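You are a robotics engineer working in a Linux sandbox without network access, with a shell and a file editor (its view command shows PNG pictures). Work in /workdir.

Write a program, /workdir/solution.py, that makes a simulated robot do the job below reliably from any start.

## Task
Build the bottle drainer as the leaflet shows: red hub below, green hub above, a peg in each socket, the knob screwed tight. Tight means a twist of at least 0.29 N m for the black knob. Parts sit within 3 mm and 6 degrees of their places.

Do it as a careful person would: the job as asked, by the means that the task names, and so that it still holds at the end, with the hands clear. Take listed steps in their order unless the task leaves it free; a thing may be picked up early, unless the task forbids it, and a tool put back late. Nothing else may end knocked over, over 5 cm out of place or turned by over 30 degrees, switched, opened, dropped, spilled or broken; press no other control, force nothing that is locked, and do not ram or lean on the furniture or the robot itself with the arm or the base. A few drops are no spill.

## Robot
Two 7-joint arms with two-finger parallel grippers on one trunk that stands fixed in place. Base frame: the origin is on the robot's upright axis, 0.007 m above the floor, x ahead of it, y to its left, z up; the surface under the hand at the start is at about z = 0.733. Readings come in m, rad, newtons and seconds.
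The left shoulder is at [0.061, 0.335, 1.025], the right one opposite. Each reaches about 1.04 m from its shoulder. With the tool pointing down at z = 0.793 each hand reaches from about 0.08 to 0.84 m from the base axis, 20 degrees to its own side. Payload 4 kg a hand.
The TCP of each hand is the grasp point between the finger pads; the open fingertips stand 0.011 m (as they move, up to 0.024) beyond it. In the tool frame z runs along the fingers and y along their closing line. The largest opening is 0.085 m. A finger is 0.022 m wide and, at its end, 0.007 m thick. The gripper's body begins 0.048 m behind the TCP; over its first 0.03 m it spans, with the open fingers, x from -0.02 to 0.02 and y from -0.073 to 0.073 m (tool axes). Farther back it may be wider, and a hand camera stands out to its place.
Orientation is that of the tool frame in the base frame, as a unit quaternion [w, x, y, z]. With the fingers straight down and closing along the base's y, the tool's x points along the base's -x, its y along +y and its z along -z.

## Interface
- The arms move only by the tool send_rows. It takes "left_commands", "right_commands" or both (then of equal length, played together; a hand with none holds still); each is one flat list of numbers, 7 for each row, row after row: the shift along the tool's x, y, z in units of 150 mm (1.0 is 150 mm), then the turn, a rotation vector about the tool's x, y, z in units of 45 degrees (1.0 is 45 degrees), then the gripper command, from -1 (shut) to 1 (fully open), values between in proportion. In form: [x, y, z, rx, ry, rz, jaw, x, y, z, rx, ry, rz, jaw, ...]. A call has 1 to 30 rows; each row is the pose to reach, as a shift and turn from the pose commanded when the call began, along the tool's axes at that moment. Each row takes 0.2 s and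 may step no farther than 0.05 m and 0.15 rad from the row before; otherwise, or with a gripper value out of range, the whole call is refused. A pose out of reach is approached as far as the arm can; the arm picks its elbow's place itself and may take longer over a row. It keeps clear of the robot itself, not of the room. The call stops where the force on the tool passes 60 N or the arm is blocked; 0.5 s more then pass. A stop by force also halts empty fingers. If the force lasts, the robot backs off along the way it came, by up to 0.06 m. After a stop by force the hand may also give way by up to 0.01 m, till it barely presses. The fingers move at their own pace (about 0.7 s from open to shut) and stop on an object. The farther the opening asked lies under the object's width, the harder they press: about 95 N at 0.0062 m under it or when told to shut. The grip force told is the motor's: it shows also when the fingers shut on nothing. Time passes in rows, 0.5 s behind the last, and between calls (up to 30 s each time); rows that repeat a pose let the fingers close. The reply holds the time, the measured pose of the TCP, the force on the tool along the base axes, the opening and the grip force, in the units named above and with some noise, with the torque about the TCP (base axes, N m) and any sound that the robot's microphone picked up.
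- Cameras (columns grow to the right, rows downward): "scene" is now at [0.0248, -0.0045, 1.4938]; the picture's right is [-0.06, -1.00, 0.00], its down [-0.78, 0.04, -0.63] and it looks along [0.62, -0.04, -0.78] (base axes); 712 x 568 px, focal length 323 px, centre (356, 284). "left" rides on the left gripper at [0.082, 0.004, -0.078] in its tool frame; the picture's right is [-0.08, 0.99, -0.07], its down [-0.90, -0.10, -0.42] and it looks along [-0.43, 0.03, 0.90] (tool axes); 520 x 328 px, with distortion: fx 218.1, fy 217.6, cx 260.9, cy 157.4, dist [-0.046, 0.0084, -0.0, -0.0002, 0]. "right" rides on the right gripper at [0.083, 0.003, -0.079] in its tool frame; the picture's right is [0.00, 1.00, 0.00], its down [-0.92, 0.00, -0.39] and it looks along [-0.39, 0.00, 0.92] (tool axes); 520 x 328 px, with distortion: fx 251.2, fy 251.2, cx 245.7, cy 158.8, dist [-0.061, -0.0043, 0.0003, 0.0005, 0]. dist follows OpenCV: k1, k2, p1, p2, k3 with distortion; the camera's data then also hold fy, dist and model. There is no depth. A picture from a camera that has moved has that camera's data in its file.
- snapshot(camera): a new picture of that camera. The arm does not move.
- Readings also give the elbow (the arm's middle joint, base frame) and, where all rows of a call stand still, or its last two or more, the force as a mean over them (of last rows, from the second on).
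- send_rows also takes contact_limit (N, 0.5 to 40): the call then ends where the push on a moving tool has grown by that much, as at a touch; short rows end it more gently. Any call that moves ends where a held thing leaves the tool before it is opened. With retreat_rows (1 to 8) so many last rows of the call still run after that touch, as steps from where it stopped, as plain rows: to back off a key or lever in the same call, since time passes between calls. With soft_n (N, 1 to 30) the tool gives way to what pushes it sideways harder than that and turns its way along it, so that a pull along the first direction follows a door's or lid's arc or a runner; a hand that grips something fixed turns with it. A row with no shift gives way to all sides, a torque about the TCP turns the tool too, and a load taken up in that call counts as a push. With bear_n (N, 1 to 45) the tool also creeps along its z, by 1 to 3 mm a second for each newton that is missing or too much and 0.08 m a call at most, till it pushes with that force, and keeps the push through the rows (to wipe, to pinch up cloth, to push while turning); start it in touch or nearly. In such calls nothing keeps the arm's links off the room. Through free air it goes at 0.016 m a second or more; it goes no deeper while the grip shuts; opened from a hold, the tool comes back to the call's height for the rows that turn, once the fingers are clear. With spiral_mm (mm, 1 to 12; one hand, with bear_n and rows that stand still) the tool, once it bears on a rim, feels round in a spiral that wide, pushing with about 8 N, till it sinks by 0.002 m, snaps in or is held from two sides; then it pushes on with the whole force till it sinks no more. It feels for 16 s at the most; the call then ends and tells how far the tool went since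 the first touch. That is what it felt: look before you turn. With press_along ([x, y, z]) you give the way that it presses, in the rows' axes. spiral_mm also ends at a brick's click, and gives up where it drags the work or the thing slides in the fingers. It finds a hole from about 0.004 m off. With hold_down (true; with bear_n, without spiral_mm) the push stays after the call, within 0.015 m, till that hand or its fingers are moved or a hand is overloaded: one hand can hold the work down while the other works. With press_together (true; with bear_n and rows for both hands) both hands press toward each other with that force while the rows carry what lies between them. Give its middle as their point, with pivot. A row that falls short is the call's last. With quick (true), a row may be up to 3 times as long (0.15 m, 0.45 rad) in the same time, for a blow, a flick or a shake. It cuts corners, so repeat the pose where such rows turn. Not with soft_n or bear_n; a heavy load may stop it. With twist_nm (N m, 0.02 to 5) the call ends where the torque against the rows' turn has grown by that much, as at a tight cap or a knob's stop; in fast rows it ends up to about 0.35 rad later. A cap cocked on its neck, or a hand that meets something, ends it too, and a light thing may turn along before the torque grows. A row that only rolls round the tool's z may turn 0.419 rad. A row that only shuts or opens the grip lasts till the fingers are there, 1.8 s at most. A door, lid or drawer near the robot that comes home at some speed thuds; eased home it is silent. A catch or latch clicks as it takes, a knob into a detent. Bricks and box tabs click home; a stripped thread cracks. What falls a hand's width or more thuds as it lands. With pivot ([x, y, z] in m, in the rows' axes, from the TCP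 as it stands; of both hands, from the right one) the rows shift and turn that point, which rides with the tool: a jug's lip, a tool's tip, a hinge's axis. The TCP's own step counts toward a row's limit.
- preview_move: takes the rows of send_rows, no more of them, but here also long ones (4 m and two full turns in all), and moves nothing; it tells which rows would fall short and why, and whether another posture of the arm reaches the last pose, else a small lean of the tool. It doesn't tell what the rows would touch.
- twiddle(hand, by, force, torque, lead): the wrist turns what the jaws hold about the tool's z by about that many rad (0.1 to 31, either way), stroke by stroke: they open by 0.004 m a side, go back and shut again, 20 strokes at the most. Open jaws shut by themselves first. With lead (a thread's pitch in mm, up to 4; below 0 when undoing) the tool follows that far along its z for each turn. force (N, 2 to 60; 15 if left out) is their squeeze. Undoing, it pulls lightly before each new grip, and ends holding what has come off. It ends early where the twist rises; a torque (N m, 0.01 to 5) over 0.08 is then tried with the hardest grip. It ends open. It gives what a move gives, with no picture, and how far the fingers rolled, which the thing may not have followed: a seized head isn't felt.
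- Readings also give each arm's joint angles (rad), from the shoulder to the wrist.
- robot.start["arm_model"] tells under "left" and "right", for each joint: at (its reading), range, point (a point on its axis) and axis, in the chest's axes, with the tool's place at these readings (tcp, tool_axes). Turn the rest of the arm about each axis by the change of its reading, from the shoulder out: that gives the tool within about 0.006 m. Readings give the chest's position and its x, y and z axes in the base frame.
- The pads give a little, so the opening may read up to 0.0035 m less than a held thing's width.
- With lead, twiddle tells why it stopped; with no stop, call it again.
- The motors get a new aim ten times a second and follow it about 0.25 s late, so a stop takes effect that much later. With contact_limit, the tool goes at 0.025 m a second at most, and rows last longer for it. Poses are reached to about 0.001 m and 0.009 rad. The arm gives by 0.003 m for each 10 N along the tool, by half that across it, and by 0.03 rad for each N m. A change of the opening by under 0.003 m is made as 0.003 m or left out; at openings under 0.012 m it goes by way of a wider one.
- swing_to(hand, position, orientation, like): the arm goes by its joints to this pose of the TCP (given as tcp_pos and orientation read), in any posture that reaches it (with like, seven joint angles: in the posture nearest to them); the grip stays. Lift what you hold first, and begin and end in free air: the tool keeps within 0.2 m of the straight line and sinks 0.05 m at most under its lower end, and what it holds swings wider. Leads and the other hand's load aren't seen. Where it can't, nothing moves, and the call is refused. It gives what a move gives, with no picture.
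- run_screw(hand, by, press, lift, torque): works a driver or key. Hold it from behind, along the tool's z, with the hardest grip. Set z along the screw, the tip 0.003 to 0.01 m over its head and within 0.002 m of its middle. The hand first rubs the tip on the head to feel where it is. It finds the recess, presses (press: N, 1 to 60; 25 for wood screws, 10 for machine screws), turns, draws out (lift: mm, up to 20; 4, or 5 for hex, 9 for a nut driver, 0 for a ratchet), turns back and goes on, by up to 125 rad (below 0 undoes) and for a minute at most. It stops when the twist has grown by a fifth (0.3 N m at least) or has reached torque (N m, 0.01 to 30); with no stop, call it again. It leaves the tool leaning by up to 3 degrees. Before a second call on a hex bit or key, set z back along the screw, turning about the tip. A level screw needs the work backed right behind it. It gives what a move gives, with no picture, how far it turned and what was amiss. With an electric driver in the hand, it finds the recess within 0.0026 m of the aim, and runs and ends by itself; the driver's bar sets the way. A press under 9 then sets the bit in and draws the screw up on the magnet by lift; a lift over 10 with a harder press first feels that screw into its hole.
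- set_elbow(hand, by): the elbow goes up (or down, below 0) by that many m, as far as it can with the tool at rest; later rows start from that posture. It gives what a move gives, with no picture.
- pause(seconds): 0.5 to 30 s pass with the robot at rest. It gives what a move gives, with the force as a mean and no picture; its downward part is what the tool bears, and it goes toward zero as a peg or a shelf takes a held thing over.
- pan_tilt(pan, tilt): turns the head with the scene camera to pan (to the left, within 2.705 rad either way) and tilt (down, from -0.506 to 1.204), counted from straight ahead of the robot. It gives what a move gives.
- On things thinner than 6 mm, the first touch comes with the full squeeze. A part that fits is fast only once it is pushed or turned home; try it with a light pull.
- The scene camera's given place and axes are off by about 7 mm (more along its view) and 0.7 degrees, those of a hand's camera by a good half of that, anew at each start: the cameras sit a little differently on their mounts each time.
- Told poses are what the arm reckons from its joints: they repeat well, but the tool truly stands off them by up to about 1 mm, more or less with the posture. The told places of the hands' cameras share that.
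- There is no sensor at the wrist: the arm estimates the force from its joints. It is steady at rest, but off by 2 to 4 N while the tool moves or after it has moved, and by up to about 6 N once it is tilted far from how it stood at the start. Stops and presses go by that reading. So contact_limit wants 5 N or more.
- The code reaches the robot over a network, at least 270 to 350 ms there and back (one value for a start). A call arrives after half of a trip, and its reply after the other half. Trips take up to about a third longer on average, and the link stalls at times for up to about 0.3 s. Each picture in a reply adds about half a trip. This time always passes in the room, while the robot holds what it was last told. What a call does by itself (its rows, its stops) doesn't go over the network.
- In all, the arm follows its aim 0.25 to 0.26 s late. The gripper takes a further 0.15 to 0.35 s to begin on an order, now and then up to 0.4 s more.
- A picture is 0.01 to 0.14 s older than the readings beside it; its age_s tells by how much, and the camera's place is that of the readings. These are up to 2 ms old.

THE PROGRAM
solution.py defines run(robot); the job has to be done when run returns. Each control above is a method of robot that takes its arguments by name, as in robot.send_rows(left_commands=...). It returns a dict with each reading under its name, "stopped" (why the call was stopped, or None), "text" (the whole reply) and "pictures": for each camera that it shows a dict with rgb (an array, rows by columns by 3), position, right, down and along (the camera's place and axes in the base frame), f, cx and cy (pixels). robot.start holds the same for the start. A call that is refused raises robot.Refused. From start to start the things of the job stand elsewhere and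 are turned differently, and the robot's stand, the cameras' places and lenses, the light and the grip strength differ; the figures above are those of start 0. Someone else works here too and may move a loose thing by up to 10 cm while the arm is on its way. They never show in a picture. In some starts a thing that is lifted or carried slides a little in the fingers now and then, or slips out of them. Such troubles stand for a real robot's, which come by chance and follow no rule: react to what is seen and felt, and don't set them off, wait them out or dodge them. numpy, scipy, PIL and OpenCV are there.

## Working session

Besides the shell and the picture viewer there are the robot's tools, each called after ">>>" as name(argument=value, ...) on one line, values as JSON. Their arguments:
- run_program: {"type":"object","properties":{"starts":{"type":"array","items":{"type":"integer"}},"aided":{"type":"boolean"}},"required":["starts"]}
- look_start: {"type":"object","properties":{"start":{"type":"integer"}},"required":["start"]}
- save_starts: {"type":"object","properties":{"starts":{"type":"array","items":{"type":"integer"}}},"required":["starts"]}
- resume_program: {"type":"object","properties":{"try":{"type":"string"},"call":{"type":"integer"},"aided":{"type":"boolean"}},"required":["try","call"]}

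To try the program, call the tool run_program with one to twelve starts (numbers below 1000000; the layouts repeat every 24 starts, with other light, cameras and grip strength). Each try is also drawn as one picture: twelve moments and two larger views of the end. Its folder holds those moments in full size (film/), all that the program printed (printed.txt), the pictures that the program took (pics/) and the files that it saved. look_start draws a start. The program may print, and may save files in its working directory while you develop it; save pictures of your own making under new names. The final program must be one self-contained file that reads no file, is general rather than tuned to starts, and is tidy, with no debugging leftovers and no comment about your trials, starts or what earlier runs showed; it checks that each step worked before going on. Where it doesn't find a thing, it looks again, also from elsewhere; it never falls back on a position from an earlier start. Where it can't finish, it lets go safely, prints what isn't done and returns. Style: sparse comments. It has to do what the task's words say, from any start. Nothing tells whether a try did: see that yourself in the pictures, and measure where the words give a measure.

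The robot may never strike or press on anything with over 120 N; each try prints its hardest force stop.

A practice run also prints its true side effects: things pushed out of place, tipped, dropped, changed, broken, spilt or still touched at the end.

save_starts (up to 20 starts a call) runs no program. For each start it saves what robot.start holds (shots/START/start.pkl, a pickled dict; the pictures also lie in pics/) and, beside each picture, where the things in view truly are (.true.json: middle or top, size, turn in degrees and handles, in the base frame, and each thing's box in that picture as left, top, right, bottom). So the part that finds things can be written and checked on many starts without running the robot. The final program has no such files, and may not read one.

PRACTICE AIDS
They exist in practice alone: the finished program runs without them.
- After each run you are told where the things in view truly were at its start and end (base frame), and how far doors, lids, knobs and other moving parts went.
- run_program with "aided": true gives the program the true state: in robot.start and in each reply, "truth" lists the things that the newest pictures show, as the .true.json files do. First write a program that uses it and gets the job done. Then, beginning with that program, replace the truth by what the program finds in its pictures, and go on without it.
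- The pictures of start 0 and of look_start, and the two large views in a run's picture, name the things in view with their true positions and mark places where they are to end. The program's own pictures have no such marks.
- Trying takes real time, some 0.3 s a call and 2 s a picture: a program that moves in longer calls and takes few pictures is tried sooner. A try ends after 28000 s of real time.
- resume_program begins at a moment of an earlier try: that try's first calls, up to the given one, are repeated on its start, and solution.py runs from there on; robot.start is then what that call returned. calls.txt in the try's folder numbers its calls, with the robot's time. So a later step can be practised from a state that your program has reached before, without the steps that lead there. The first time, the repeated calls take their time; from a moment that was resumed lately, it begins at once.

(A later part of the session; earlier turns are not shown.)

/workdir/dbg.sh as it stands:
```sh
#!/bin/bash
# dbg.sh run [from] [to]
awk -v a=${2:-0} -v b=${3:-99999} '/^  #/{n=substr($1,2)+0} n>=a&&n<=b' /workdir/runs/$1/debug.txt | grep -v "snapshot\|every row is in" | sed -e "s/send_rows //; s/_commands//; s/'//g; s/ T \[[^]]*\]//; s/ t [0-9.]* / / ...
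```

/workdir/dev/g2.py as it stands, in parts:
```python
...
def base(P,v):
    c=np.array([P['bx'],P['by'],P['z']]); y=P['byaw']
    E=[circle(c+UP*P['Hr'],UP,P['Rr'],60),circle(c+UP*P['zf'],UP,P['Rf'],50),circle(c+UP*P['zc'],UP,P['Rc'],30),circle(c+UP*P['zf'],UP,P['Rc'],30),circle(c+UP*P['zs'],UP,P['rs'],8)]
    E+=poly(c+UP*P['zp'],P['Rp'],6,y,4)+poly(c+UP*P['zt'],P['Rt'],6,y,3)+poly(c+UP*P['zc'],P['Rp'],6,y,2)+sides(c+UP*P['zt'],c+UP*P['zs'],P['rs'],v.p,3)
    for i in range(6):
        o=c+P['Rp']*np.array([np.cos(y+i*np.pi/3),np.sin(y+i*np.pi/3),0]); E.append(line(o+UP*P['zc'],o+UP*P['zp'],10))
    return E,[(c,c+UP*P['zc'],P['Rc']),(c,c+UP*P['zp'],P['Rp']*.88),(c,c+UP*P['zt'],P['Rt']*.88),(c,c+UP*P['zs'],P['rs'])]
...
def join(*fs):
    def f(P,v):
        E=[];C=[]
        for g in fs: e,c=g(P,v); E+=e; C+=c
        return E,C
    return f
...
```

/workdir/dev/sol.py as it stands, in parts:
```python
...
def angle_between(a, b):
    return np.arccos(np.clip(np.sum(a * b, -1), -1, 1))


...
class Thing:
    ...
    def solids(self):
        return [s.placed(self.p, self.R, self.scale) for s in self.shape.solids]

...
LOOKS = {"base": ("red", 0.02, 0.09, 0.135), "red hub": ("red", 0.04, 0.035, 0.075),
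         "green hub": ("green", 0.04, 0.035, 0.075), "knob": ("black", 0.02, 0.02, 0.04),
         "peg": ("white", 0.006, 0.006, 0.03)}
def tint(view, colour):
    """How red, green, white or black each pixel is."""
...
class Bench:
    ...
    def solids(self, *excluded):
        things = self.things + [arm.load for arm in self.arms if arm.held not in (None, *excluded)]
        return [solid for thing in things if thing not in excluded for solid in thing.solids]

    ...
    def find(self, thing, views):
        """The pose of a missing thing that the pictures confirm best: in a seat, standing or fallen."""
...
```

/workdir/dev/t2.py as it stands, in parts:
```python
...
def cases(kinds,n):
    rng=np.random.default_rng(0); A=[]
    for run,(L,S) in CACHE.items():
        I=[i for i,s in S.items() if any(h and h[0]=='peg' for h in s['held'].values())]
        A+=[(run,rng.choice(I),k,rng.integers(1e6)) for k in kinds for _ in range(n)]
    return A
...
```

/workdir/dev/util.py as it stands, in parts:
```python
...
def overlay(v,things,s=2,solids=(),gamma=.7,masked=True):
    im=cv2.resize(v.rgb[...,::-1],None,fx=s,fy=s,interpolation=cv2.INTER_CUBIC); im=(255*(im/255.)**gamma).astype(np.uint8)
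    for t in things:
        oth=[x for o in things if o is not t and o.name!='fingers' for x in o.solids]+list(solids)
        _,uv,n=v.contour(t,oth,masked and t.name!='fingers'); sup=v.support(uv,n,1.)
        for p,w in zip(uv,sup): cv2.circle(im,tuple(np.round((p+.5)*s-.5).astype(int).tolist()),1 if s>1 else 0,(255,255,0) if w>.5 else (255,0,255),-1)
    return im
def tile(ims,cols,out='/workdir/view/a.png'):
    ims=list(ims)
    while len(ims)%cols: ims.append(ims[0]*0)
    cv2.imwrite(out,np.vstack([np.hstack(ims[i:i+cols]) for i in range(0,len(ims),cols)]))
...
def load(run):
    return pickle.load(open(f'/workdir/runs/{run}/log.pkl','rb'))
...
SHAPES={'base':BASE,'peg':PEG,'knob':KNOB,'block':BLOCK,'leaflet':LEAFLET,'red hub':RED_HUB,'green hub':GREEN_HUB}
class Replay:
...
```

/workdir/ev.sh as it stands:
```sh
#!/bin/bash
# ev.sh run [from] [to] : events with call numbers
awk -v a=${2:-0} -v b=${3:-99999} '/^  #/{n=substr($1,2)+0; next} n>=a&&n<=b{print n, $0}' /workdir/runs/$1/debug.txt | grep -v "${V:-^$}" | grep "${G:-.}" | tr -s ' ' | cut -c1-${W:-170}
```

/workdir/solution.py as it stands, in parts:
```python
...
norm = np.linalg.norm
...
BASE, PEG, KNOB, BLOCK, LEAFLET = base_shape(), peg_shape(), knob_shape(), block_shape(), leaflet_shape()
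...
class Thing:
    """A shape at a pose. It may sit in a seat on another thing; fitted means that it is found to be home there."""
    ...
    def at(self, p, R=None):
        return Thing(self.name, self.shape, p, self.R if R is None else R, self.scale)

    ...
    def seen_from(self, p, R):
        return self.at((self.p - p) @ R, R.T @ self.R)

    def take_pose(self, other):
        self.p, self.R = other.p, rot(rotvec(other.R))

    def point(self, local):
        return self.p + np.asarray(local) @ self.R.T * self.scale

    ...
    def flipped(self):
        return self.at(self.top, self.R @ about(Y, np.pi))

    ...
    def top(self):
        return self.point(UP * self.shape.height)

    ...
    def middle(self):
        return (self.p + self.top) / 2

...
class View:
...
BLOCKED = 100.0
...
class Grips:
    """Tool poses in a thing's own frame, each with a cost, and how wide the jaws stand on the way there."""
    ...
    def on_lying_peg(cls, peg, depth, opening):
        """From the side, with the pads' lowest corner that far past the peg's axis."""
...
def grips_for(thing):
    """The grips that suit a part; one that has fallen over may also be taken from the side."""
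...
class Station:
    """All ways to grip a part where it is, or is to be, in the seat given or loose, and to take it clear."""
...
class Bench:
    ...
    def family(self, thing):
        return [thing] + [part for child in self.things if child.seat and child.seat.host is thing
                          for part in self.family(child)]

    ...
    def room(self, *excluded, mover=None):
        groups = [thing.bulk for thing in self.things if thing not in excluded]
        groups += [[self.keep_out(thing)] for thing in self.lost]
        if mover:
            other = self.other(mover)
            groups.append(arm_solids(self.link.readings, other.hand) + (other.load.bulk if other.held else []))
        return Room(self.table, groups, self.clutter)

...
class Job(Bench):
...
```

>>> run_program(starts=[108,109,110,111,112,113], aided=true)

```text
start 108: the program ran to its end; ended at 1474 s after 846 calls; force stops 2, the hardest at 98 N; side effects: bt peg12 on the floor; picture: runs/019_start108/film.png
truly, at the start (base frame, m): drainer base middle [0.66, 0.304, 0.85], turned -70.0 degrees; white peg middle [0.621, 0.486, 0.816], turned 114.0 degrees; white peg middle [0.668, 0.493, 0.816], turned 32.0 degrees; white peg middle [0.716, 0.499, 0.816], turned 87.0 degrees; white peg middle [0.626, 0.441, 0.816], turned 138.0 degrees; white peg middle [0.674, 0.447, 0.816], turned -167.0 degrees; white peg middle [0.722, 0.453, 0.816], turned 9.0 degrees; red hub middle [0.475, 0.44, 0.789], turned -174.0 degrees; white peg middle [0.668, 0.073, 0.816], turned -163.0 degrees; white peg middle [0.708, 0.046, 0.816], turned -85.0 degrees; white peg middle [0.748, 0.02, 0.816], turned -93.0 degrees; white peg middle [0.642, 0.034, 0.816], turned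 -37.0 degrees; white peg middle [0.683, 0.008, 0.816], turned 57.0 degrees; white peg middle [0.723, -0.019, 0.816], turned -135.0 degrees; green hub middle [0.48, 0.045, 0.789], turned 164.0 degrees; black knob middle [0.435, 0.168, 0.765], turned -25.0 degrees
truly, at the end (base frame, m): drainer base middle [0.494, 0.196, 0.85], turned -73.0 degrees; white peg middle [0.544, 0.15, 0.919], turned -158.0 degrees; white peg middle [0.48, 0.129, 0.919], turned -20.0 degrees; white peg middle [0.429, 0.175, 0.919], turned 33.0 degrees; white peg middle [0.508, 0.262, 0.919], turned -117.0 degrees; white peg middle [0.737, 0.374, 0.754], turned -149.0 degrees; white peg middle [0.444, 0.241, 0.919], turned 22.0 degrees; red hub middle [0.493, 0.196, 0.818], turned 167.0 degrees; white peg middle [0.772, 0.408, 0.754], turned 7.0 degrees; white peg middle [0.514, 0.132, 0.837], turned 44.0 degrees; white peg middle [0.473, 0.261, 0.837], turned 65.0 degrees; white peg middle [0.558, 0.217, 0.919], turned 33.0 degrees; white peg middle [0.427, 0.211, 0.837], turned -111.0 degrees; green hub middle [0.494, 0.196, 0.9], turned -132.0 degrees; black knob middle [0.494, 0.196, 0.964], turned -89.0 degrees; syrah sample middle [0.355, 0.789, 0.789], turned -135.0 degrees
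truly, parts that move: green mailer right inner wall turns from 90 (shut) to 0 (open) degrees: 0 at the start, 0 to 0 on the way, 0 at the end; green mailer right wall top turns from 90 (shut) to 0 (open) degrees: 0 at the start, 0 to 0 on the way, 0 at the end; green mailer right front ear turns from 90 (shut) to 0 (open) degrees: -0 at the start, -0 to -0 on the way, -0 at the end
Not in place: knob, peg, peg, peg.
RuntimeError: enough
LANDED peg [0.111 0.103 0.007] r 0.152 90 | DRAGGED False | MAKEWAY False | LANDED peg [-0.037 -0.418  0.007] r 0.419 90 | LANDED nowhere | LANDED peg [ 0.091 -0.212  0.007] r 0.231 90 | LANDED peg [0.078 0.07  0.007] r 0.105 90 | DRAGGED False | LANDED peg [-0.024 -0.204  0.007] r 0.205 90 | DRAGGED False | MAKEWAY True | DRAGGED False | MAKEWAY True | DRAGGED False | MAKEWAY False | BALKED peg red hub [0. 0.] h 24.4 | MEASURED d [ 0.2  0.2 -3.5] r [ 0.1  1.4 -0.1] | peg err [ 0 | SNAG the knob isn't where it should be | LANDED knob [-0.03  -0.034  0.164] r 0.045 60 | SNAG the knob isn't where it should be | LANDED knob [-0.03  -0.034  0.164] r 0.045 60 | SNAG the knob isn't where it should be | LANDED knob [-0.03  -0.034  0.164] r 0.045 60 | SNAG the knob isn't where it should be | LANDED knob [-0.03  -0.034  0.164] r 0.045 60 | SNAG the knob isn't where it should be | LANDED knob [-0.
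calls 847 real 1439 cpu 91

start 109: the program ran to its end; ended at 821 s after 434 calls; force stops 0; side effects: bt hub2 on the floor; picture: runs/019_start109/film.png
truly, at the start (base frame, m): drainer base middle [0.583, 0.094, 0.848], turned -84.0 degrees; white peg middle [0.637, 0.247, 0.814], turned -118.0 degrees; white peg middle [0.669, 0.283, 0.814], turned -73.0 degrees; white peg middle [0.702, 0.319, 0.814], turned -113.0 degrees; white peg middle [0.671, 0.216, 0.814], turned 8.0 degrees; white peg middle [0.704, 0.252, 0.814], turned 4.0 degrees; white peg middle [0.736, 0.288, 0.814], turned 6.0 degrees; red hub middle [0.484, 0.341, 0.787], turned 6.0 degrees; white peg middle [0.564, -0.195, 0.814], turned -77.0 degrees; white peg middle [0.602, -0.165, 0.814], turned 161.0 degrees; white peg middle [0.64, -0.136, 0.814], turned 18.0 degrees; white peg middle [0.592, -0.231, 0.814], turned -17.0 degrees; white peg middle [0.63, -0.202, 0.814], turned 21.0 degrees; white peg middle [0.668, -0.172, 0.814], turned 127.0 degrees; green hub middle [0.433, -0.163, 0.787], turned 141.0 degrees; black knob middle [0.603, -0.304, 0.762], turned 177.0 degrees
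truly, at the end (base frame, m): drainer base middle [0.587, 0.094, 0.848], turned -83.0 degrees; white peg middle [0.637, 0.247, 0.814], turned -118.0 degrees; white peg middle [0.669, 0.283, 0.814], turned -73.0 degrees; white peg middle [0.702, 0.319, 0.814], turned -113.0 degrees; white peg middle [0.671, 0.216, 0.814], turned 8.0 degrees; white peg middle [0.704, 0.252, 0.814], turned 4.0 degrees; white peg middle [0.736, 0.288, 0.814], turned 6.0 degrees; red hub middle [0.587, 0.094, 0.816], turned -83.0 degrees; white peg middle [0.65, 0.068, 0.835], turned -104.0 degrees; white peg middle [0.578, 0.162, 0.835], turned -164.0 degrees; white peg middle [0.524, 0.12, 0.835], turned 138.0 degrees; white peg middle [0.533, 0.053, 0.835], turned 153.0 degrees; white peg middle [0.595, 0.027, 0.835], turned -114.0 degrees; white peg middle [0.721, -0.026, 0.752], turned -136.0 degrees; green hub middle [0.656, -0.115, 0.043], turned -31.0 degrees; black knob middle [0.603, -0.304, 0.762], turned 177.0 degrees
truly, parts that move: green mailer right front ear turns from 90 (shut) to 0 (open) degrees: -0 at the start, -0 to -0 on the way, -0 at the end; green mailer front wall turns from 90 (shut) to 0 (open) degrees: 0 at the start, 0 to 0 on the way, 0 at the end; green mailer right inner wall turns from 90 (shut) to 0 (open) degrees: 0 at the start, 0 to 0 on the way, 0 at the end; green mailer right wall top turns from 90 (shut) to 0 (open) degrees: 0 at the start, 0 to 0 on the way, 0 at the end
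Not in place: green hub, knob, peg, peg, peg, peg, peg, peg, peg.
RuntimeError: lost
LANDED peg [-0.006 -0.288  0.042] r 0.288 90 | LANDED peg [ 0.091 -0.146  0.007] r 0.172 90 | LANDED peg [0.146 0.085 0.008] r 0.169 90 | LANDED peg [ 0.113 -0.078  0.02 ] r 0.137 104 | LANDED peg [ 0.135 -0.118  0.008] r 0.179 90 | DRAGGED False | MAKEWAY False | SNAG the green hub isn't where it should be | LANDED nowhere
calls 435 real 632 cpu 41

start 110: the program ran to its end; ended at 1606 s after 868 calls; force stops 0; side effects: none; picture: runs/019_start110/film.png
truly, at the start (base frame, m): drainer base middle [0.682, -0.075, 0.843], turned -2.0 degrees; white peg middle [0.608, 0.191, 0.811], turned -115.0 degrees; white peg middle [0.654, 0.192, 0.811], turned 134.0 degrees; white peg middle [0.701, 0.192, 0.811], turned -37.0 degrees; white peg middle [0.608, 0.146, 0.811], turned -103.0 degrees; white peg middle [0.655, 0.147, 0.811], turned 117.0 degrees; white peg middle [0.701, 0.147, 0.811], turned -65.0 degrees; red hub middle [0.487, 0.083, 0.785], turned -118.0 degrees; white peg middle [0.655, -0.227, 0.811], turned 65.0 degrees; white peg middle [0.695, -0.25, 0.811], turned -38.0 degrees; white peg middle [0.736, -0.273, 0.811], turned 142.0 degrees; white peg middle [0.633, -0.266, 0.811], turned 113.0 degrees; white peg middle [0.673, -0.289, 0.811], turned 75.0 degrees; white peg middle [0.714, -0.312, 0.811], turned -155.0 degrees; green hub middle [0.538, -0.336, 0.785], turned 77.0 degrees; black knob middle [0.617, -0.388, 0.761], turned 172.0 degrees
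truly, at the end (base frame, m): drainer base middle [0.649, -0.05, 0.843], turned -2.0 degrees; white peg middle [0.684, 0.005, 0.831], turned -164.0 degrees; white peg middle [0.75, 0.118, 0.75], turned -65.0 degrees; white peg middle [0.799, 0.047, 0.751], turned -4.0 degrees; white peg middle [0.618, 0.008, 0.831], turned -126.0 degrees; white peg middle [0.593, -0.015, 0.91], turned -17.0 degrees; red hub middle [0.649, -0.05, 0.812], turned -62.0 degrees; white peg middle [0.614, -0.106, 0.831], turned 15.0 degrees; white peg middle [0.646, -0.116, 0.91], turned -50.0 degrees; white peg middle [0.591, -0.081, 0.91], turned 70.0 degrees; white peg middle [0.583, -0.048, 0.831], turned 114.0 degrees; white peg middle [0.705, -0.085, 0.91], turned 66.0 degrees; white peg middle [0.651, 0.016, 0.91], turned 170.0 degrees; green hub middle [0.649, -0.05, 0.892], turned 118.0 degrees; black knob middle [0.488, 0.083, 0.761], turned -76.0 degrees; green mailer front wall middle [0.502, 0.805, 0.746], turned to 0.0 degrees (shut 90.0, open 0.0)
truly, parts that move: green mailer front wall turns from 90 (shut) to 0 (open) degrees: 0 at the start, 0 to 0 on the way, 0 at the end; green mailer right front ear turns from 90 (shut) to 0 (open) degrees: -0 at the start, -0 to -0 on the way, -0 at the end
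Not in place: knob, peg, peg, peg.
RuntimeError: enough
SNAG the red hub isn't where it should be | LANDED red hub [0.013 0.138 0.038] r 0.138 122 | SNAG the red hub isn't where it should be | LANDED red hub [0.014 0.138 0.038] r 0.139 122 | LANDED peg [-0.08   0.192  0.059] r 0.207 0 | LANDED peg [0.072 0.069 0.006] r 0.099 90 | DRAGGED False | LANDED peg [0.102 0.358 0.007] r 0.372 90 | DRAGGED False | MAKEWAY False | BALKED peg red hub [0. 0.] h 27.0 | MEASURED d [-0.  -0.3  2.8] r [ 0.1 -1.6 -0.2] | peg err [-0 | LANDED peg [0.08  0.071 0.007] r 0.107 90 | DRAGGED False | MAKEWAY True | DRAGGED False | MAKEWAY False | LANDED peg [-0.085 -0.163  0.007] r 0.184 90 | LANDED peg [0.12  0.065 0.007] r 0.137 90 | DRAGGED True | MAKEWAY True | LANDED peg [0.116 0.123 0.007] r 0.170 90 | DRAGGED False | MAKEWAY False | SNAG the knob isn't where it should be | LANDED knob [-0.092 -0.241  0.017] r 0.257 180 | SNAG the knob isn't where it should be 
calls 869 real 1354 cpu 94

start 111: the program ran to its end; ended at 1391 s after 695 calls; force stops 0; side effects: bt hub2 on the floor; picture: runs/019_start111/film.png
truly, at the start (base frame, m): drainer base middle [0.625, 0.043, 0.845], turned -111.0 degrees; white peg middle [0.576, 0.303, 0.81], turned 115.0 degrees; white peg middle [0.626, 0.303, 0.81], turned 165.0 degrees; white peg middle [0.676, 0.302, 0.81], turned -177.0 degrees; white peg middle [0.575, 0.255, 0.81], turned 132.0 degrees; white peg middle [0.625, 0.254, 0.81], turned 53.0 degrees; white peg middle [0.675, 0.254, 0.81], turned -34.0 degrees; red hub middle [0.419, 0.095, 0.782], turned 160.0 degrees; white peg middle [0.619, -0.176, 0.81], turned -1.0 degrees; white peg middle [0.643, -0.219, 0.81], turned -104.0 degrees; white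 peg middle [0.667, -0.263, 0.81], turned 98.0 degrees; white peg middle [0.577, -0.199, 0.81], turned 109.0 degrees; white peg middle [0.601, -0.243, 0.81], turned -137.0 degrees; white peg middle [0.625, -0.287, 0.81], turned -117.0 degrees; green hub middle [0.43, -0.328, 0.782], turned -127.0 degrees; black knob middle [0.61, -0.365, 0.757], turned 66.0 degrees
truly, at the end (base frame, m): drainer base middle [0.625, 0.043, 0.845], turned -111.0 degrees; white peg middle [0.554, 0.034, 0.832], turned 89.0 degrees; white peg middle [0.598, -0.022, 0.832], turned 166.0 degrees; white peg middle [0.651, 0.109, 0.832], turned 52.0 degrees; white peg middle [0.581, 0.099, 0.832], turned -134.0 degrees; white peg middle [0.686, 0.279, 0.81], turned -24.0 degrees; red hub middle [0.624, 0.043, 0.812], turned 128.0 degrees; white peg middle [0.619, -0.176, 0.81], turned -1.0 degrees; white peg middle [0.643, -0.22, 0.81], turned -103.0 degrees; white peg middle [0.668, -0.013, 0.832], turned -95.0 degrees; white peg middle [0.577, -0.199, 0.81], turned 109.0 degrees; white peg middle [0.601, -0.243, 0.81], turned -137.0 degrees; white peg middle [0.636, 0.271, 0.81], turned -91.0 degrees; black knob middle [0.61, -0.365, 0.757], turned 66.0 degrees; green mailer right front ear middle [0.533, 0.771, 0.741], turned to -0.0 degrees (shut 90.0, open 0.0)
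truly, parts that move: green mailer right front ear turns from 90 (shut) to 0 (open) degrees: -0 at the start, -0 to -0 on the way, -0 at the end
Not in place: green hub, knob, peg, peg, peg, peg, peg, peg.
RuntimeError: lost
SNAG the red hub isn't where it should be | MOVED red hub [0.413, 0.076, 0.813] [0.625, 0.043, 0.812] 16 | LANDED red hub [-0.    -0.001  0.073] r 0.001 0 | LANDED peg [0.039 0.243 0.045] r 0.246 90 | DRAGGED True | MAKEWAY True | LANDED peg [0.104 0.233 0.03 ] r 0.255 114 | MEASURED d [-0.9 -0.1  0.6] r [ 0.1 -0.1  0.2] | peg err [-0 | SNAG the peg has shifted | LANDED peg [ 0.116 -0.064  0.007] r 0.133 90 | LANDED peg [0.118 0.217 0.007] r 0.247 90 | MEASURED d [-45.2  -0.6  -4.4] r [ 0.2 10.6 -0.2] | peg err  | SNAG the peg can't be brought to its place in this grip | LANDED peg [-0.197 -0.159  0.007] r 0.253 90 | LANDED peg [-0.178 -0.257  0.007] r 0.312 90 | LANDED peg [0.121 0.008 0.025] r 0.122 109 | LANDED peg [ 0.101 -0.373  0.007] r 0.386 90 | BALKED peg block [0. 0.] h 28.9 | MEASURED d [-0.  -0.1  1.8] r [ 0.2 -1.7 -0. ] | peg err [-1 | LANDED peg [-0.086 -0.16   0.007] r 0.1
calls 696 real 1104 cpu 75

start 112: the program ran to its end; ended at 158 s after 77 calls; force stops 0; side effects: bt hub1 on the floor; picture: runs/019_start112/film.png
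truly, at the start (base frame, m): drainer base middle [0.523, 0.172, 0.829], turned 119.0 degrees; white peg middle [0.485, 0.42, 0.797], turned 51.0 degrees; white peg middle [0.531, 0.421, 0.797], turned 62.0 degrees; white peg middle [0.577, 0.422, 0.797], turned 161.0 degrees; white peg middle [0.485, 0.376, 0.797], turned 163.0 degrees; white peg middle [0.532, 0.376, 0.797], turned 171.0 degrees; white peg middle [0.578, 0.377, 0.797], turned -70.0 degrees; red hub middle [0.43, -0.134, 0.771], turned 164.0 degrees; white peg middle [0.529, 0.004, 0.797], turned -69.0 degrees; white peg middle [0.576, 0.005, 0.797], turned -23.0 degrees; white peg middle [0.622, 0.006, 0.797], turned -56.0 degrees; white peg middle [0.53, -0.04, 0.797], turned -107.0 degrees; white peg middle [0.577, -0.039, 0.797], turned -14.0 degrees; white peg middle [0.623, -0.038, 0.797], turned -51.0 degrees; green hub middle [0.323, 0.457, 0.771], turned 117.0 degrees; black knob middle [0.563, -0.106, 0.747], turned -31.0 degrees
truly, at the end (base frame, m): drainer base middle [0.523, 0.172, 0.829], turned 119.0 degrees; white peg middle [0.485, 0.42, 0.797], turned 51.0 degrees; white peg middle [0.531, 0.421, 0.797], turned 62.0 degrees; white peg middle [0.577, 0.422, 0.797], turned 161.0 degrees; white peg middle [0.485, 0.376, 0.797], turned 163.0 degrees; white peg middle [0.532, 0.376, 0.797], turned 171.0 degrees; white peg middle [0.578, 0.377, 0.797], turned -70.0 degrees; white peg middle [0.53, 0.003, 0.797], turned -69.0 degrees; white peg middle [0.577, 0.004, 0.797], turned -23.0 degrees; white peg middle [0.623, 0.006, 0.797], turned -56.0 degrees; white peg middle [0.531, -0.042, 0.797], turned -106.0 degrees; white peg middle [0.578, -0.04, 0.797], turned -13.0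 degrees; white peg middle [0.624, -0.039, 0.797], turned -51.0 degrees; green hub middle [0.323, 0.457, 0.771], turned 117.0 degrees; black knob middle [0.563, -0.106, 0.747], turned -31.0 degrees; syrah sample middle [0.37, 0.741, 0.749], turned -86.0 degrees
Not in place: red hub, green hub, knob, peg, peg, peg, peg, peg, peg, peg, peg, peg, peg, peg, peg.
RuntimeError: lost
SNAG the red hub isn't where it should be | LANDED nowhere
calls 78 real 113 cpu 9

start 113: the program ran to its end; ended at 268 s after 125 calls; force stops 0; side effects: bt hub1 was dropped, not set down; picture: runs/019_start113/film.png
truly, at the start (base frame, m): drainer base middle [0.622, 0.108, 0.842], turned -149.0 degrees; white peg middle [0.483, 0.368, 0.808], turned -62.0 degrees; white peg middle [0.53, 0.379, 0.808], turned -160.0 degrees; white peg middle [0.577, 0.389, 0.808], turned 92.0 degrees; white peg middle [0.493, 0.323, 0.808], turned 129.0 degrees; white peg middle [0.54, 0.334, 0.808], turned 126.0 degrees; white peg middle [0.587, 0.344, 0.808], turned -30.0 degrees; red hub middle [0.455, -0.112, 0.781], turned -92.0 degrees; white peg middle [0.672, -0.028, 0.808], turned -29.0 degrees; white peg middle [0.72, -0.033, 0.808], turned 167.0 degrees; white peg middle [0.767, -0.039, 0.808], turned -80.0 degrees; white peg middle [0.667, -0.073, 0.808], turned 165.0 degrees; white peg middle [0.714, -0.079, 0.808], turned 62.0 degrees; white peg middle [0.762, -0.085, 0.808], turned 131.0 degrees; green hub middle [0.425, 0.041, 0.781], turned -49.0 degrees; black knob middle [0.596, -0.211, 0.757], turned -165.0 degrees
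truly, at the end (base frame, m): drainer base middle [0.622, 0.108, 0.842], turned -149.0 degrees; white peg middle [0.483, 0.368, 0.808], turned -62.0 degrees; white peg middle [0.53, 0.379, 0.808], turned -160.0 degrees; white peg middle [0.577, 0.389, 0.808], turned 92.0 degrees; white peg middle [0.493, 0.323, 0.808], turned 129.0 degrees; white peg middle [0.54, 0.334, 0.808], turned 126.0 degrees; white peg middle [0.587, 0.344, 0.808], turned -30.0 degrees; red hub middle [0.498, 0.051, 0.779], turned -166.0 degrees; white peg middle [0.672, -0.028, 0.808], turned -29.0 degrees; white peg middle [0.72, -0.033, 0.808], turned 167.0 degrees; white peg middle [0.767, -0.039, 0.808], turned -80.0 degrees; white peg middle [0.667, -0.073, 0.808], turned 165.0 degrees; white peg middle [0.714, -0.079, 0.808], turned 62.0 degrees; white peg middle [0.762, -0.085, 0.808], turned 131.0 degrees; green hub middle [0.413, 0.036, 0.781], turned -64.0 degrees; black knob middle [0.596, -0.211, 0.757], turned -165.0 degrees
truly, parts that move: green mailer right inner wall turns from 90 (shut) to 0 (open) degrees: 0 at the start, 0 to 0 on the way, 0 at the end; green mailer right wall top turns from 90 (shut) to 0 (open) degrees: 0 at the start, 0 to 0 on the way, 0 at the end; green mailer right outer wall turns from 90 (shut) to 0 (open) degrees: 0 at the start, 0 to 0 on the way, 0 at the end
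Not in place: red hub, green hub, knob, peg, peg, peg, peg, peg, peg, peg, peg, peg, peg, peg, peg.
RuntimeError: lost
MOVED red hub [0.455, -0.112, 0.781] [0.492, -0.159, 0.781]  | SNAG the red hub isn't where it should be | LANDED red hub [-0.129 -0.267  0.042] r 0.296 0 | SNAG the red hub isn't where it should be | MOVED green hub [0.425, 0.041, 0.781] [0.413, 0.036, 0.781]  | LANDED red hub [-0.123 -0.058  0.04 ] r 0.136 115 | MAKEWAY False
calls 126 real 181 cpu 25
```

```bash
cd /workdir; G="LANDED\|DRAGGED\|MAKEWAY\|LOCATED\|SNAG\|MOVED\|DROP\|SURVEY base" V="slipped\|isn't where" W=110 ./ev.sh 019_start108 | head -60; grep -n "stopped" runs/019_start108/debug.txt | grep -v "as was asked\|left the tool" | cut -c1-330
```

```text
34 SURVEY base err [ 0.2 0.4 -1.5] tilt 0.0/0 dyaw 0.4
89 DROP peg [0.73 0.34 0.89]
109 LANDED peg [0.111 0.103 0.007] r 0.152 90
115 LOCATED 0.67 peg err [ 0.1 -0.1 -1.4] tilt 90.0/90
116 DRAGGED False
116 MAKEWAY False
130 DROP peg [0.67 0.07 0.92]
154 LANDED peg [-0.037 -0.418 0.007] r 0.419 90
162 LOCATED 0.72 peg err [ 0.2 0.2 -1.4] tilt 90.0/90
218 DROP peg [ 0.72 -0.01 0.84]
242 LANDED nowhere
257 DROP peg [0.68 0.22 0.85]
277 LANDED peg [ 0.091 -0.212 0.007] r 0.231 90
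283 LOCATED 0.77 peg err [ 0.9 0.2 -1.4] tilt 90.0/90
385 DROP peg [0.67 0.39 0.95]
405 LANDED peg [0.078 0.07 0.007] r 0.105 90
411 LOCATED 0.77 peg err [ 1.4 -0.7 -1.4] tilt 90.0/90
412 DRAGGED False
424 DROP peg [0.68 0.17 0.97]
444 LANDED peg [-0.024 -0.204 0.007] r 0.205 90
450 LOCATED 0.72 peg err [-0.7 0.1 -1.4] tilt 90.0/90
451 DRAGGED False
470 MAKEWAY True
471 DRAGGED False
488 MAKEWAY True
489 DRAGGED False
489 MAKEWAY False
641 DROP knob [0.62 0.28 1.03]
662 LANDED knob [-0.03 -0.034 0.164] r 0.045 60
668 LOCATED 0.55 knob err [-0. -0. -1.5] tilt 60.4/60 dyaw 4.3
696 LANDED knob [-0.03 -0.034 0.164] r 0.045 60
702 LOCATED 0.54 knob err [ 0.5 -0.2 -2.1] tilt 63.2/60 dyaw 11.5
728 LANDED knob [-0.03 -0.034 0.164] r 0.045 60
734 LOCATED 0.55 knob err [ 0.8 -0.4 -2.3] tilt 60.9/60 dyaw 2.1
761 LANDED knob [-0.03 -0.034 0.164] r 0.045 60
767 LOCATED 0.62 knob err [ 0.1 0.5 -1.3] tilt 62.6/60 dyaw 5.9
814 LANDED knob [-0.202 -0.2 0.021] r 0.284 95
820 LOCATED 0.69 knob err [-0.2 0.3 -0.6] tilt 95.1/95 dyaw -13.7
1103:  #842 send_rows {'left_commands': 12} t 1468.2 p [0.4754, 0.1751, 0.9619] F [-3.4, -4.8, -1.3] T [-0.29, 0.18, -0.22] w 0.0275 19.3 q [0.2, 0.5, -0.8, 1.8, 0.9, 1.3, 0.8] ['stops so far: 1, the hardest at 61 N', 'stopped in row 11 (left hand): the force on the tool passed its limit at 61 N (the readings are from after the 
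1105:  #844 send_rows {'left_commands': 4} t 1469.9 p [0.4639, 0.1708, 0.9624] F [2.2, 1.6, -0.6] T [-0.26, 0.14, -0.06] w 0.0 25.3 q [0.2, 0.5, -0.8, 1.9, 1.0, 1.2, 0.8] ['stops so far: 2, the hardest at 98 N', 'stopped in row 3 (left hand): the force on the tool passed its limit at 98 N (the readings are from after the stop); 
```

View /workdir/runs/019_start108/film.png

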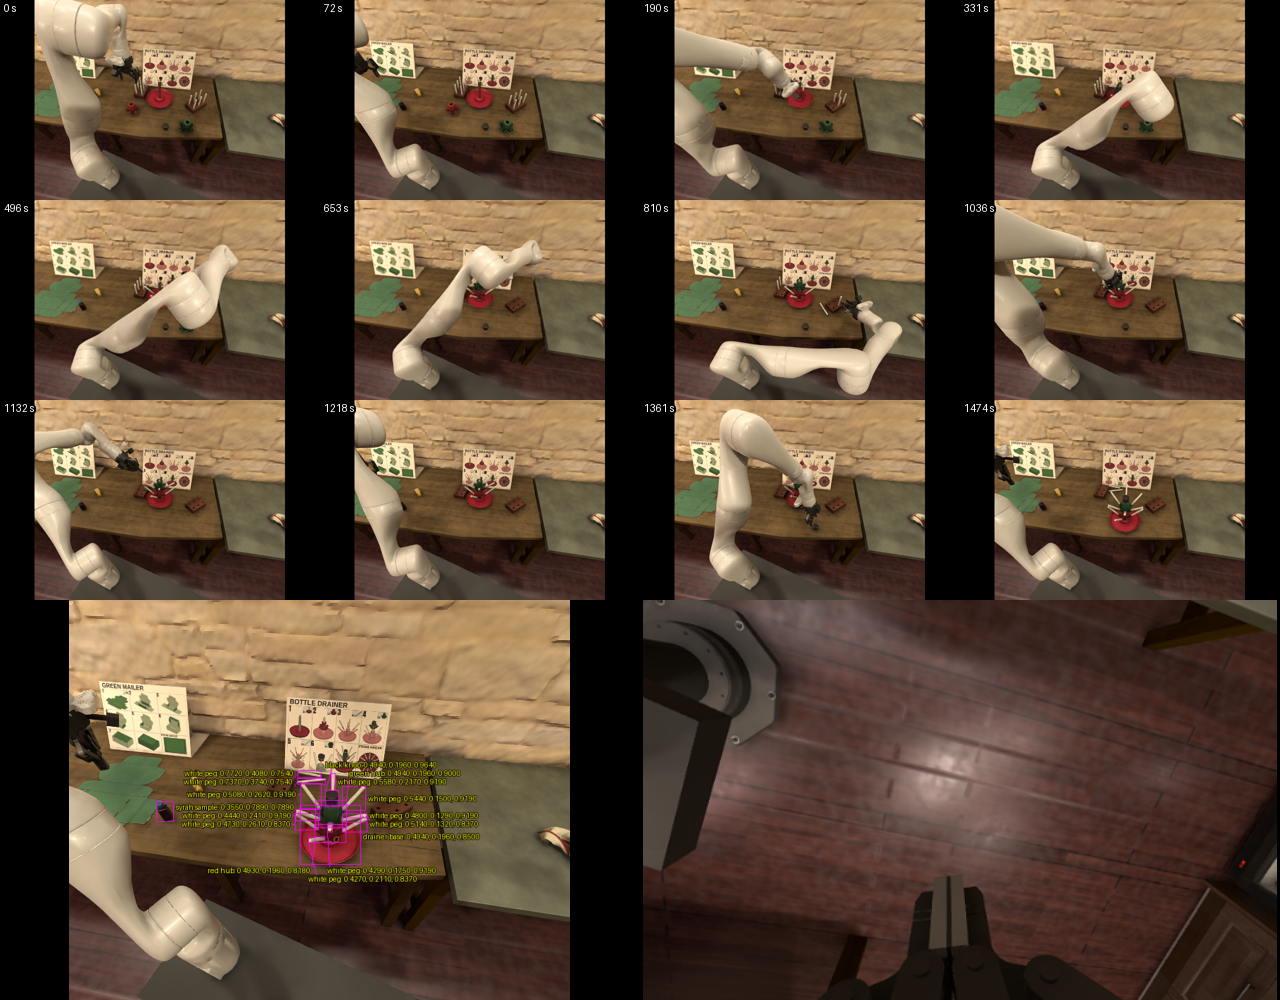

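```bash
cd /workdir; W=150 ./dbg.sh 019_start108 833 846;  W=150 ./dbg.sh 019_start108 668 680; W=150 ./dbg.sh 019_start108 767 796
```

```text
  #834 {left: 14} p [0.6582,0.2997,1.0051] F [1.0,0.0,1.4] w 0.0401 34.8 
TRACK base True ag 0.73 vis 0.78 d [-0.3 -0.8 -0.2] r [-0.   0.   2.2] | base err [-0.5  0.2 -1.4] tilt 0.0/0 dyaw 2.4
  #836 {left: 1} p [0.6499,0.301,1.0026] F [-0.5,1.7,-0.1] w 0.0401 34.0 
  #837 {left: 3,contact_limit: 8} p [0.6505,0.3013,0.9834] F [-0.4,1.5,1.1] w 0.0401 34.6 ["stopped in row 3 (left hand): TOUCH
  #838 {left: 1} p [0.6508,0.3007,0.9911] F [0.2,1.8,0.1] w 0.0401 34.6 
  #839 {left: 1} p [0.6572,0.299,0.9895] F [-0.4,2.1,0.0] w 0.0401 34.7 
  #840 {left: 2,contact_limit: 8} p [0.6583,0.3,0.9801] F [1.5,1.4,2.3] w 0.0401 34.2 ["stopped in row 2 (left hand): TOUCH
INSERTED knob base  h -0.2
STUD d [-0.4  0.  -0.6] r [0. 0. 0.] h -0.2 base err [ 0.1  1.6 -1.4] tilt 0.0/0 dyaw 2.4
  #842 {left: 12} p [0.4754,0.1751,0.9619] F [-3.4,-4.8,-1.3] w 0.0275 19.3 [stops so far: 1,the hardest at 61 N,stopped in row 11 (left hand): the fo
  #844 {left: 4} p [0.4639,0.1708,0.9624] F [2.2,1.6,-0.6] w 0.0 25.3 [stops so far: 2,the hardest at 98 N,stopped in row 3 (left hand): the force on 
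SNAG the knob has slipped from the fingers
SNAG the knob isnt where it should be
  #846 {left: 16} p [0.2849,0.7696,1.0773] F [-2.3,-1.3,1.1] w 0.0 25.4 [stops so far: 2,the hardest at 98 N]
  File "solution.py",line 1828,in place /     self.screw(arm,seat) /     ~~~~~~~~~~^^^^^^^^^^^ /   File "solution.py",line 2172,in _end /     def _end
LOCATED 0.55 knob err [-0.  -0.  -1.5] tilt 60.4/60 dyaw 4.3
  #670 {left: 1} p [0.58,0.4046,1.0463] F [-0.2,-2.1,1.5] w 0.0653 0.1 
  #672 {left: 17} p [0.584,0.2006,0.9193] F [2.9,4.0,2.2] w 0.0653 0.1 
GRASP knob left
TRACK knob False ag 0.54 vis 0.86 d [0.1 1.  0.1] r [-0.  -0.  -0.4] | knob err [-0.1  0.9 -1.4] tilt 60.4/60 dyaw 3.9
SNAG the knob isnt where it should be
  #675 {left: 23} p [0.3761,0.1969,1.0518] F [-0.1,1.7,2.5] w 0.0653 0.1 
  #676 {left: 22} p [0.2817,0.766,1.087] F [0.3,0.1,-0.7] w 0.0653 0.1 
  #679 {left: 11} p [0.4986,0.4316,1.1368] F [0.1,-1.1,2.4] w 0.0653 0.1 
LOCATED 0.62 knob err [ 0.1  0.5 -1.3] tilt 62.6/60 dyaw 5.9
  #770 {left: 18} p [0.5843,0.2004,0.9188] F [3.0,1.5,2.1] w 0.0653 0.0 
GRASP knob left
TRACK knob True ag 0.67 vis 0.82 d [ 1.5  2.2 -0. ] r [ 0.   0.  -5.3] | knob err [ 0.5  1.9 -1.3] tilt 62.6/60 dyaw 0.6
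  #772 {left: 1} p [0.5832,0.2147,0.9177] F [2.9,1.1,1.5] w 0.0653 0.0 
  #773 {left: 6,contact_limit: 8} p [0.6204,0.2556,0.9127] F [2.4,0.9,1.3] w 0.0653 0.1 
TRACK knob True ag 0.56 vis 1.56 d [-0.3  0.1  0.1] r [-0.   0.   0.1] | knob err [ 0.2  1.9 -1.3] tilt 62.6/60 dyaw 0.7
  #775 {left: 1} p [0.6202,0.2542,0.9138] F [0.8,-0.3,3.2] w 0.0394 34.6 
  #776 {left: 3} p [0.6055,0.2345,0.9302] F [3.6,2.7,0.9] w 0.0394 34.9 
HOLD  phi -75 ag 0.56 vis 1.00 d [0. 0. 0.] r [0. 0. 0.] | knob err [ 0.5  2.2 -0.1] tilt 62.4/58 dyaw -3.5
  #779 {left: 19} p [0.458,0.113,0.8368] F [-1.5,0.8,0.1] w 0.0394 34.9 
  #780 {left: 6,contact_limit: 8} p [0.4582,0.1125,0.7855] F [-1.9,-0.4,-0.2] w 0.0394 34.6 ["stopped in row 6 (left hand): TOUCH
INSERTED knob table  h 0.1
  #781 {left: 1} p [0.4583,0.1125,0.7855] F [-1.8,-0.5,-0.6] w 0.0656 0.0 
  #782 {left: 5} p [0.4577,0.1289,0.8482] F [-0.6,0.4,-1.8] w 0.0656 0.1 
  #785 {left: 25} p [0.4576,0.1768,0.8052] F [-3.0,-1.7,0.0] w 0.0656 0.0 
GRASP knob left
TRACK knob True ag 0.67 vis 1.00 d [ 1.   0.2 -0. ] r [-0.   0.   0.5] | knob err [ 0.6 -2.4 -1.7] tilt 90.0/95 dyaw -1.5
  #787 {left: 1} p [0.4581,0.1686,0.798] F [-2.8,0.0,-1.0] w 0.0656 0.1 
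  #788 {left: 6,contact_limit: 8} p [0.458,0.1204,0.7727] F [-2.6,1.2,-0.4] w 0.0656 0.0 
TRACK knob False ag 0.46 vis 1.99 d [0. 0. 0.] r [0. 0. 0.] | knob err [ 0.6 -2.4 -1.7] tilt 90.0/95 dyaw -1.5
  #790 {left: 5} p [0.4581,0.1769,0.8052] F [-2.3,-0.9,-1.1] w 0.0656 0.2 
SNAG the knob isnt where it should be
  #792 {left: 18} p [0.2825,0.768,1.0834] F [0.2,-0.4,0.4] w 0.0656 0.1 
  #795 {left: 13} p [0.4459,0.2853,0.995] F [-2.7,0.0,0.2] w 0.0656 0.1 
```

```bash
cd /workdir/dev && cat > cases.py <<'E'
from util import *
import glob,os
def all_cases():
    f='/workdir/dev/cases.pkl'
    if not os.path.exists(f):
        out=[]
        for d in sorted(glob.glob('/workdir/runs/0*')):
            if not os.path.exists(d+'/log.pkl') or '_CASES' not in open(d+'/solution.py').read(): continue
            L=load(os.path.basename(d))
            for c in L[0][1].get('cases',[]):
                c['run']=os.path.basename(d); c['start']=L[0][2]
                c['shots']=[(L[i][1]['camera'],L[i][2]['pictures'][L[i][1]['camera']],{k:v for k,v in [r for _,_,r in L[:i] if isinstance(r,dict) and 'left_tcp_pos' in r][-1].items() if k!='pictures'}) for i in c['ids']]
                out.append(c)
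        pickle.dump(out,open(f,'wb'))
    return pickle.load(open(f,'rb'))
def setup(c):
    job=Job(Replay([(0,0,c['start'])])); T=job.things=[Thing(d[0],SHAPES[d[0]],*d[1:4]) for d in c['things']]
    for t,d in zip(T,c['things']):
        if d[4]: h=T[d[4][0]]; t.seat=min((q for q in h.seats if q.takes is t.shape),key=lambda q:norm(h.point(q.p)-t.p))
        t.fitted=d[5]
    job.base=T[0]; job.table=c['table']; job.clutter=[]; job.places=[t.p for t in T if t.shape in(BASE,BLOCK)]+[np.array([*x['centre'][:2],job.table]) for x in c['start']['truth'] if 'hub' in x['name'] or 'knob' in x['name']]
    for k,v in c['cams'].items(): job.link.cameras[k].__dict__.update(v)
    views=[View(job.link.cameras[n],p,r) for n,p,r in c['shots']]; job.link.readings=c['shots'][0][2]
    for a in job.arms: a.aim=a.pose
    t=T[c['index']]
    return job,t,views,(t.at(*c['fit']) if 'fit' in c else None)
E
cat > t4.py <<'E'
from cases import *
def ok(job,peg,grips,room,tr=None):
    return int(any((c<BLOCKED).any() for q in ((peg,peg.flipped()) if peg.shape is PEG else [peg]) for t in (tr(q) if tr else [None]) for c in Station(q,None,grips,room,job.shoulders,peg.shape.period,t).cost.values()))
for k,c in enumerate(all_cases()):
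    job,t,views,f=setup(c)
    if f is None: continue
    t.take_pose(f); g=grips_for(t)
    if ok(job,t,g,job.room(t)): continue
    leaf=job.things[1]; blocks=[p for b in job.things if b.shape is BLOCK for p in job.family(b)]
    rooms=[job.room(t),job.room(t,leaf),job.room(t,*job.family(job.base)),job.room(t,*blocks),job.room(*job.things)]
    l=t.seen_from(leaf.p,leaf.R)
    print(k,c['run'][4:],t.name,t.middle.round(2),'leaf x',(1e3*l.p[0]).round(),(1e3*l.top[0]).round(),'y',(1e3*l.middle[1]).round(),'base',(1e3*job.base.seen_from(leaf.p,leaf.R).p[:2]).round(),'grip',[ok(job,t,g,r) for r in rooms],'drag',[ok(job,t,Grips.on_lying_peg(t,-.006,0.),r,lambda q:[.04*q.axis]) for r in rooms] if t.shape is PEG else '')
E
python t4.py
```

```text
0 start108 peg [0.77 0.41 0.75] leaf x -5.0 -20.0 y 106.0 base [-145.   32.] grip [0, 0, 0, 0, 0] drag [0, 0, 1, 1, 1]
4 start108 peg [0.74 0.37 0.75] leaf x -71.0 -34.0 y 80.0 base [-146.   31.] grip [0, 0, 1, 1, 1] drag [0, 0, 1, 1, 1]
20 start110 peg [ 0.75 -0.01  0.75] leaf x -119.0 -20.0 y 66.0 base [-132.  -10.] grip [0, 0, 1, 0, 1] drag [0, 0, 1, 1, 1]
22 start110 peg [ 0.76 -0.    0.75] leaf x -112.0 -10.0 y 70.0 base [-133.  -10.] grip [0, 0, 1, 0, 1] drag [0, 0, 1, 1, 1]
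24 start110 peg [ 0.8  -0.01  0.75] leaf x -31.0 -12.0 y 68.0 base [-133.  -11.] grip [0, 0, 0, 0, 0] drag [1, 1, 1, 1, 1]
25 start110 peg [0.8  0.05 0.75] leaf x -27.0 -33.0 y 126.0 base [-133.  -11.] grip [0, 0, 0, 0, 0] drag [1, 1, 1, 1, 1]
29 start111 peg [0.66 0.29 0.78] leaf x -225.0 -100.0 y 276.0 base [-180.   29.] grip [0, 0, 0, 1, 1] drag [1, 1, 1, 1, 1]
41 start113 red hub [0.5  0.05 0.78] leaf x -298.0 -301.0 y -38.0 base [-168.   -4.] grip [0, 0, 0, 0, 1] drag 
```

```bash
cd /workdir/dev && cat > t5.py <<'E'
from cases import *
import multiprocessing as mp
C=all_cases()
def one(k):
    c=C[k]; job,t,views,f=setup(c); out=[]; n=len(views)-c['close']; t0=time.process_time(); last=t.at(t.p)
    def fmt(r):
        s,g=r
        if g is None: return '   --    '
        if f is None: return '%.2f%s    '%(s,'!' if s>.5 else ' ')
        e=1e3*norm(g.middle-c['truth']['centre']); a=np.degrees(angle_between(g.axis,f.axis)); a=min(a,180-a) if t.shape is PEG else a
        return '%.2f%s%-4s'%(s,' ' if e<12 else '!' if s>.5 else '?','%d%s'%(e,'a'*int(a>10)))
    for m in (1,2,3,n-1):
        if m<n: out.append(fmt(job.find(t,views[1:m+1][::-1][:3]+views[:1])))
    if c['close']: out.append('| '+fmt(job.find(t,views[n:][::-1]+views[:1])))
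    return '%2d %s %-6s %s %ds'%(k,c['run'][9:],t.name[:6],' '.join(out),time.process_time()-t0)
K=[int(a) for a in sys.argv[1:]] or [k for k in range(len(C)) if k not in(7,8,9,18)]
for l in mp.Pool(2).imap(one,K): print(l)
E
time OMP_NUM_THREADS=1 python t5.py
```

```text
 0 108 peg    0.54 10a  0.68 3    0.64 2    0.39?902  | 0.72 1    10s
 1 108 peg    0.68 2    0.66 1    0.59 2    0.64 1    | 0.67 1    10s
 2 108 peg    0.39      0.41      0.41      0.27      6s
 3 108 peg    0.41?155a 0.36?99a  0.69 3    0.69 1    | 0.72 1    9s
 4 108 peg    0.54!235a 0.47?235a 0.41?94a  0.37?120a | 0.46?235a 9s
 5 108 peg    0.72 2    0.74 1    0.73 1    0.76 1    | 0.66 1    11s
 6 108 knob   0.37?209a 0.40?921a 0.25?216a 0.27?221a | 0.28?198a 14s
10 108 knob   0.67 2    0.67 1    0.65 0    0.67 0    | 0.64 0    13s
11 109 peg    0.52!46a  0.67 1    0.39?36a  0.29?47a  | 0.70 3    9s
12 109 peg    0.73 1    0.71 1    0.71 1    0.74 1    | 0.78 1    12s
13 109 peg    0.76 4    0.73 2    0.46?973  0.77 2    | 0.75 2    12s
14 109 peg    0.73 2    0.74 2    0.72 2    0.71 2    | 0.76 1    10s
15 109 peg    0.66 2    0.45?195a 0.47 10a  0.50 1    | 0.71 1    10s
16 109 green  0.23      0.33      0.25      0.19      22s
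17 110 red hu 0.30?77a  0.24?33a  0.50 0    0.55 1    | 0.58 1    38s
19 110 peg    0.76 1    0.78 1    0.78 1    0.79 0    | 0.73 0    10s
20 110 peg    0.44?380a 0.44?380a 0.36?180a 0.39?261a | 0.48?39a  11s
21 110 peg    0.49?661a 0.49?661a 0.66 2    0.32?661a | 0.75 2    11s
22 110 peg    0.73!65a  0.72!64a  0.69!64a  0.65!64a  | 0.68!64a  11s
23 110 peg    0.43?441a 0.69 1    0.65!340a 0.67!339a | 0.73 1    11s
24 110 peg    0.71!84a  0.71!87a  0.72!87a  0.57!87a  | 0.69!84a  12s
25 110 peg    0.73 4    0.75!86a  0.72!86a  0.70!86a  | 0.70 2    13s
26 110 knob   0.64 2a   0.58 2a   0.58 2a   0.66 1a   | 0.61 3a   15s
27 110 knob   0.63 2    0.67 1    0.62 1    0.63 0    | 0.67 1    13s
28 111 red hu 0.67 1    0.69 1    0.72 0    0.74 0    | 0.72 0    11s
29 111 peg    0.56!209a 0.44?214a 0.39?227a 0.39?278a | 0.34?238a 9s
30 111 peg    0.61!227a 0.43?223a 0.34?236a 0.66 1    | 0.74 1    9s
31 111 peg    0.64!12a  0.67 2    0.64 2    0.63 2    | 0.69 1    11s
32 111 peg    0.77 5    0.75 2    0.73 3    0.66 3    | 0.69 2    10s
33 111 peg    0.64 1    0.66 1    0.66 1    0.66 1    | 0.65 1    10s
34 111 peg    0.42?395a 0.66 1    0.67 1    0.26?512a | 0.65 1    10s
35 111 peg    0.41?1829a 0.44?1352a 0.62 2    0.66 2    | 0.45?267a 9s
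36 111 peg    0.83!152a 0.79!151a 0.77!151a 0.89!150a | 0.87!154a 10s
37 111 peg    0.68 1    0.70 1    0.73 1    0.66 1    | 0.70 1    11s
38 111 green  0.24      0.28      0.24      0.24      21s
39 112 red hu 0.26      0.29      0.20      0.20      27s
40 113 red hu 0.79 1    0.78 1    0.77 1    0.75 1    | 0.79 0    3s
41 113 red hu 0.28?13a  0.56 3    0.63 0    0.22 9a   | 0.22 6a   33s
real	4m26.815s
user	8m26.931s
sys	0m0.692s
```

```bash
cd /workdir/dev && cat > t6.py <<'E'
from cases import *
C=all_cases(); ims=[]
for a in sys.argv[1:]:
    k,i=map(int,a.split(':')); job,t,views,f=setup(C[k]); v=views[i]; colour,_,_,size=LOOKS[t.name]
    ppm=v.focal[0]/(v.eye[2]-job.table); T=tint(v,colour); top=cv2.morphologyEx(T,cv2.MORPH_TOPHAT,np.ones((2*int(.6*size*ppm)+1,)*2))
    im=overlay(v,[f],1,job.solids(t),1.); m=cv2.applyColorMap(np.clip(top/1.5*255,0,255).astype(np.uint8),cv2.COLORMAP_JET)
    ims+=[cv2.resize(x,(400,252)) for x in(im,m)]
tile(ims,4)
E
python t6.py 4:-1 20:-1 29:-1 35:-1 13:3 6:-1 41:-1 17:-1
```

```text
(no output)
```

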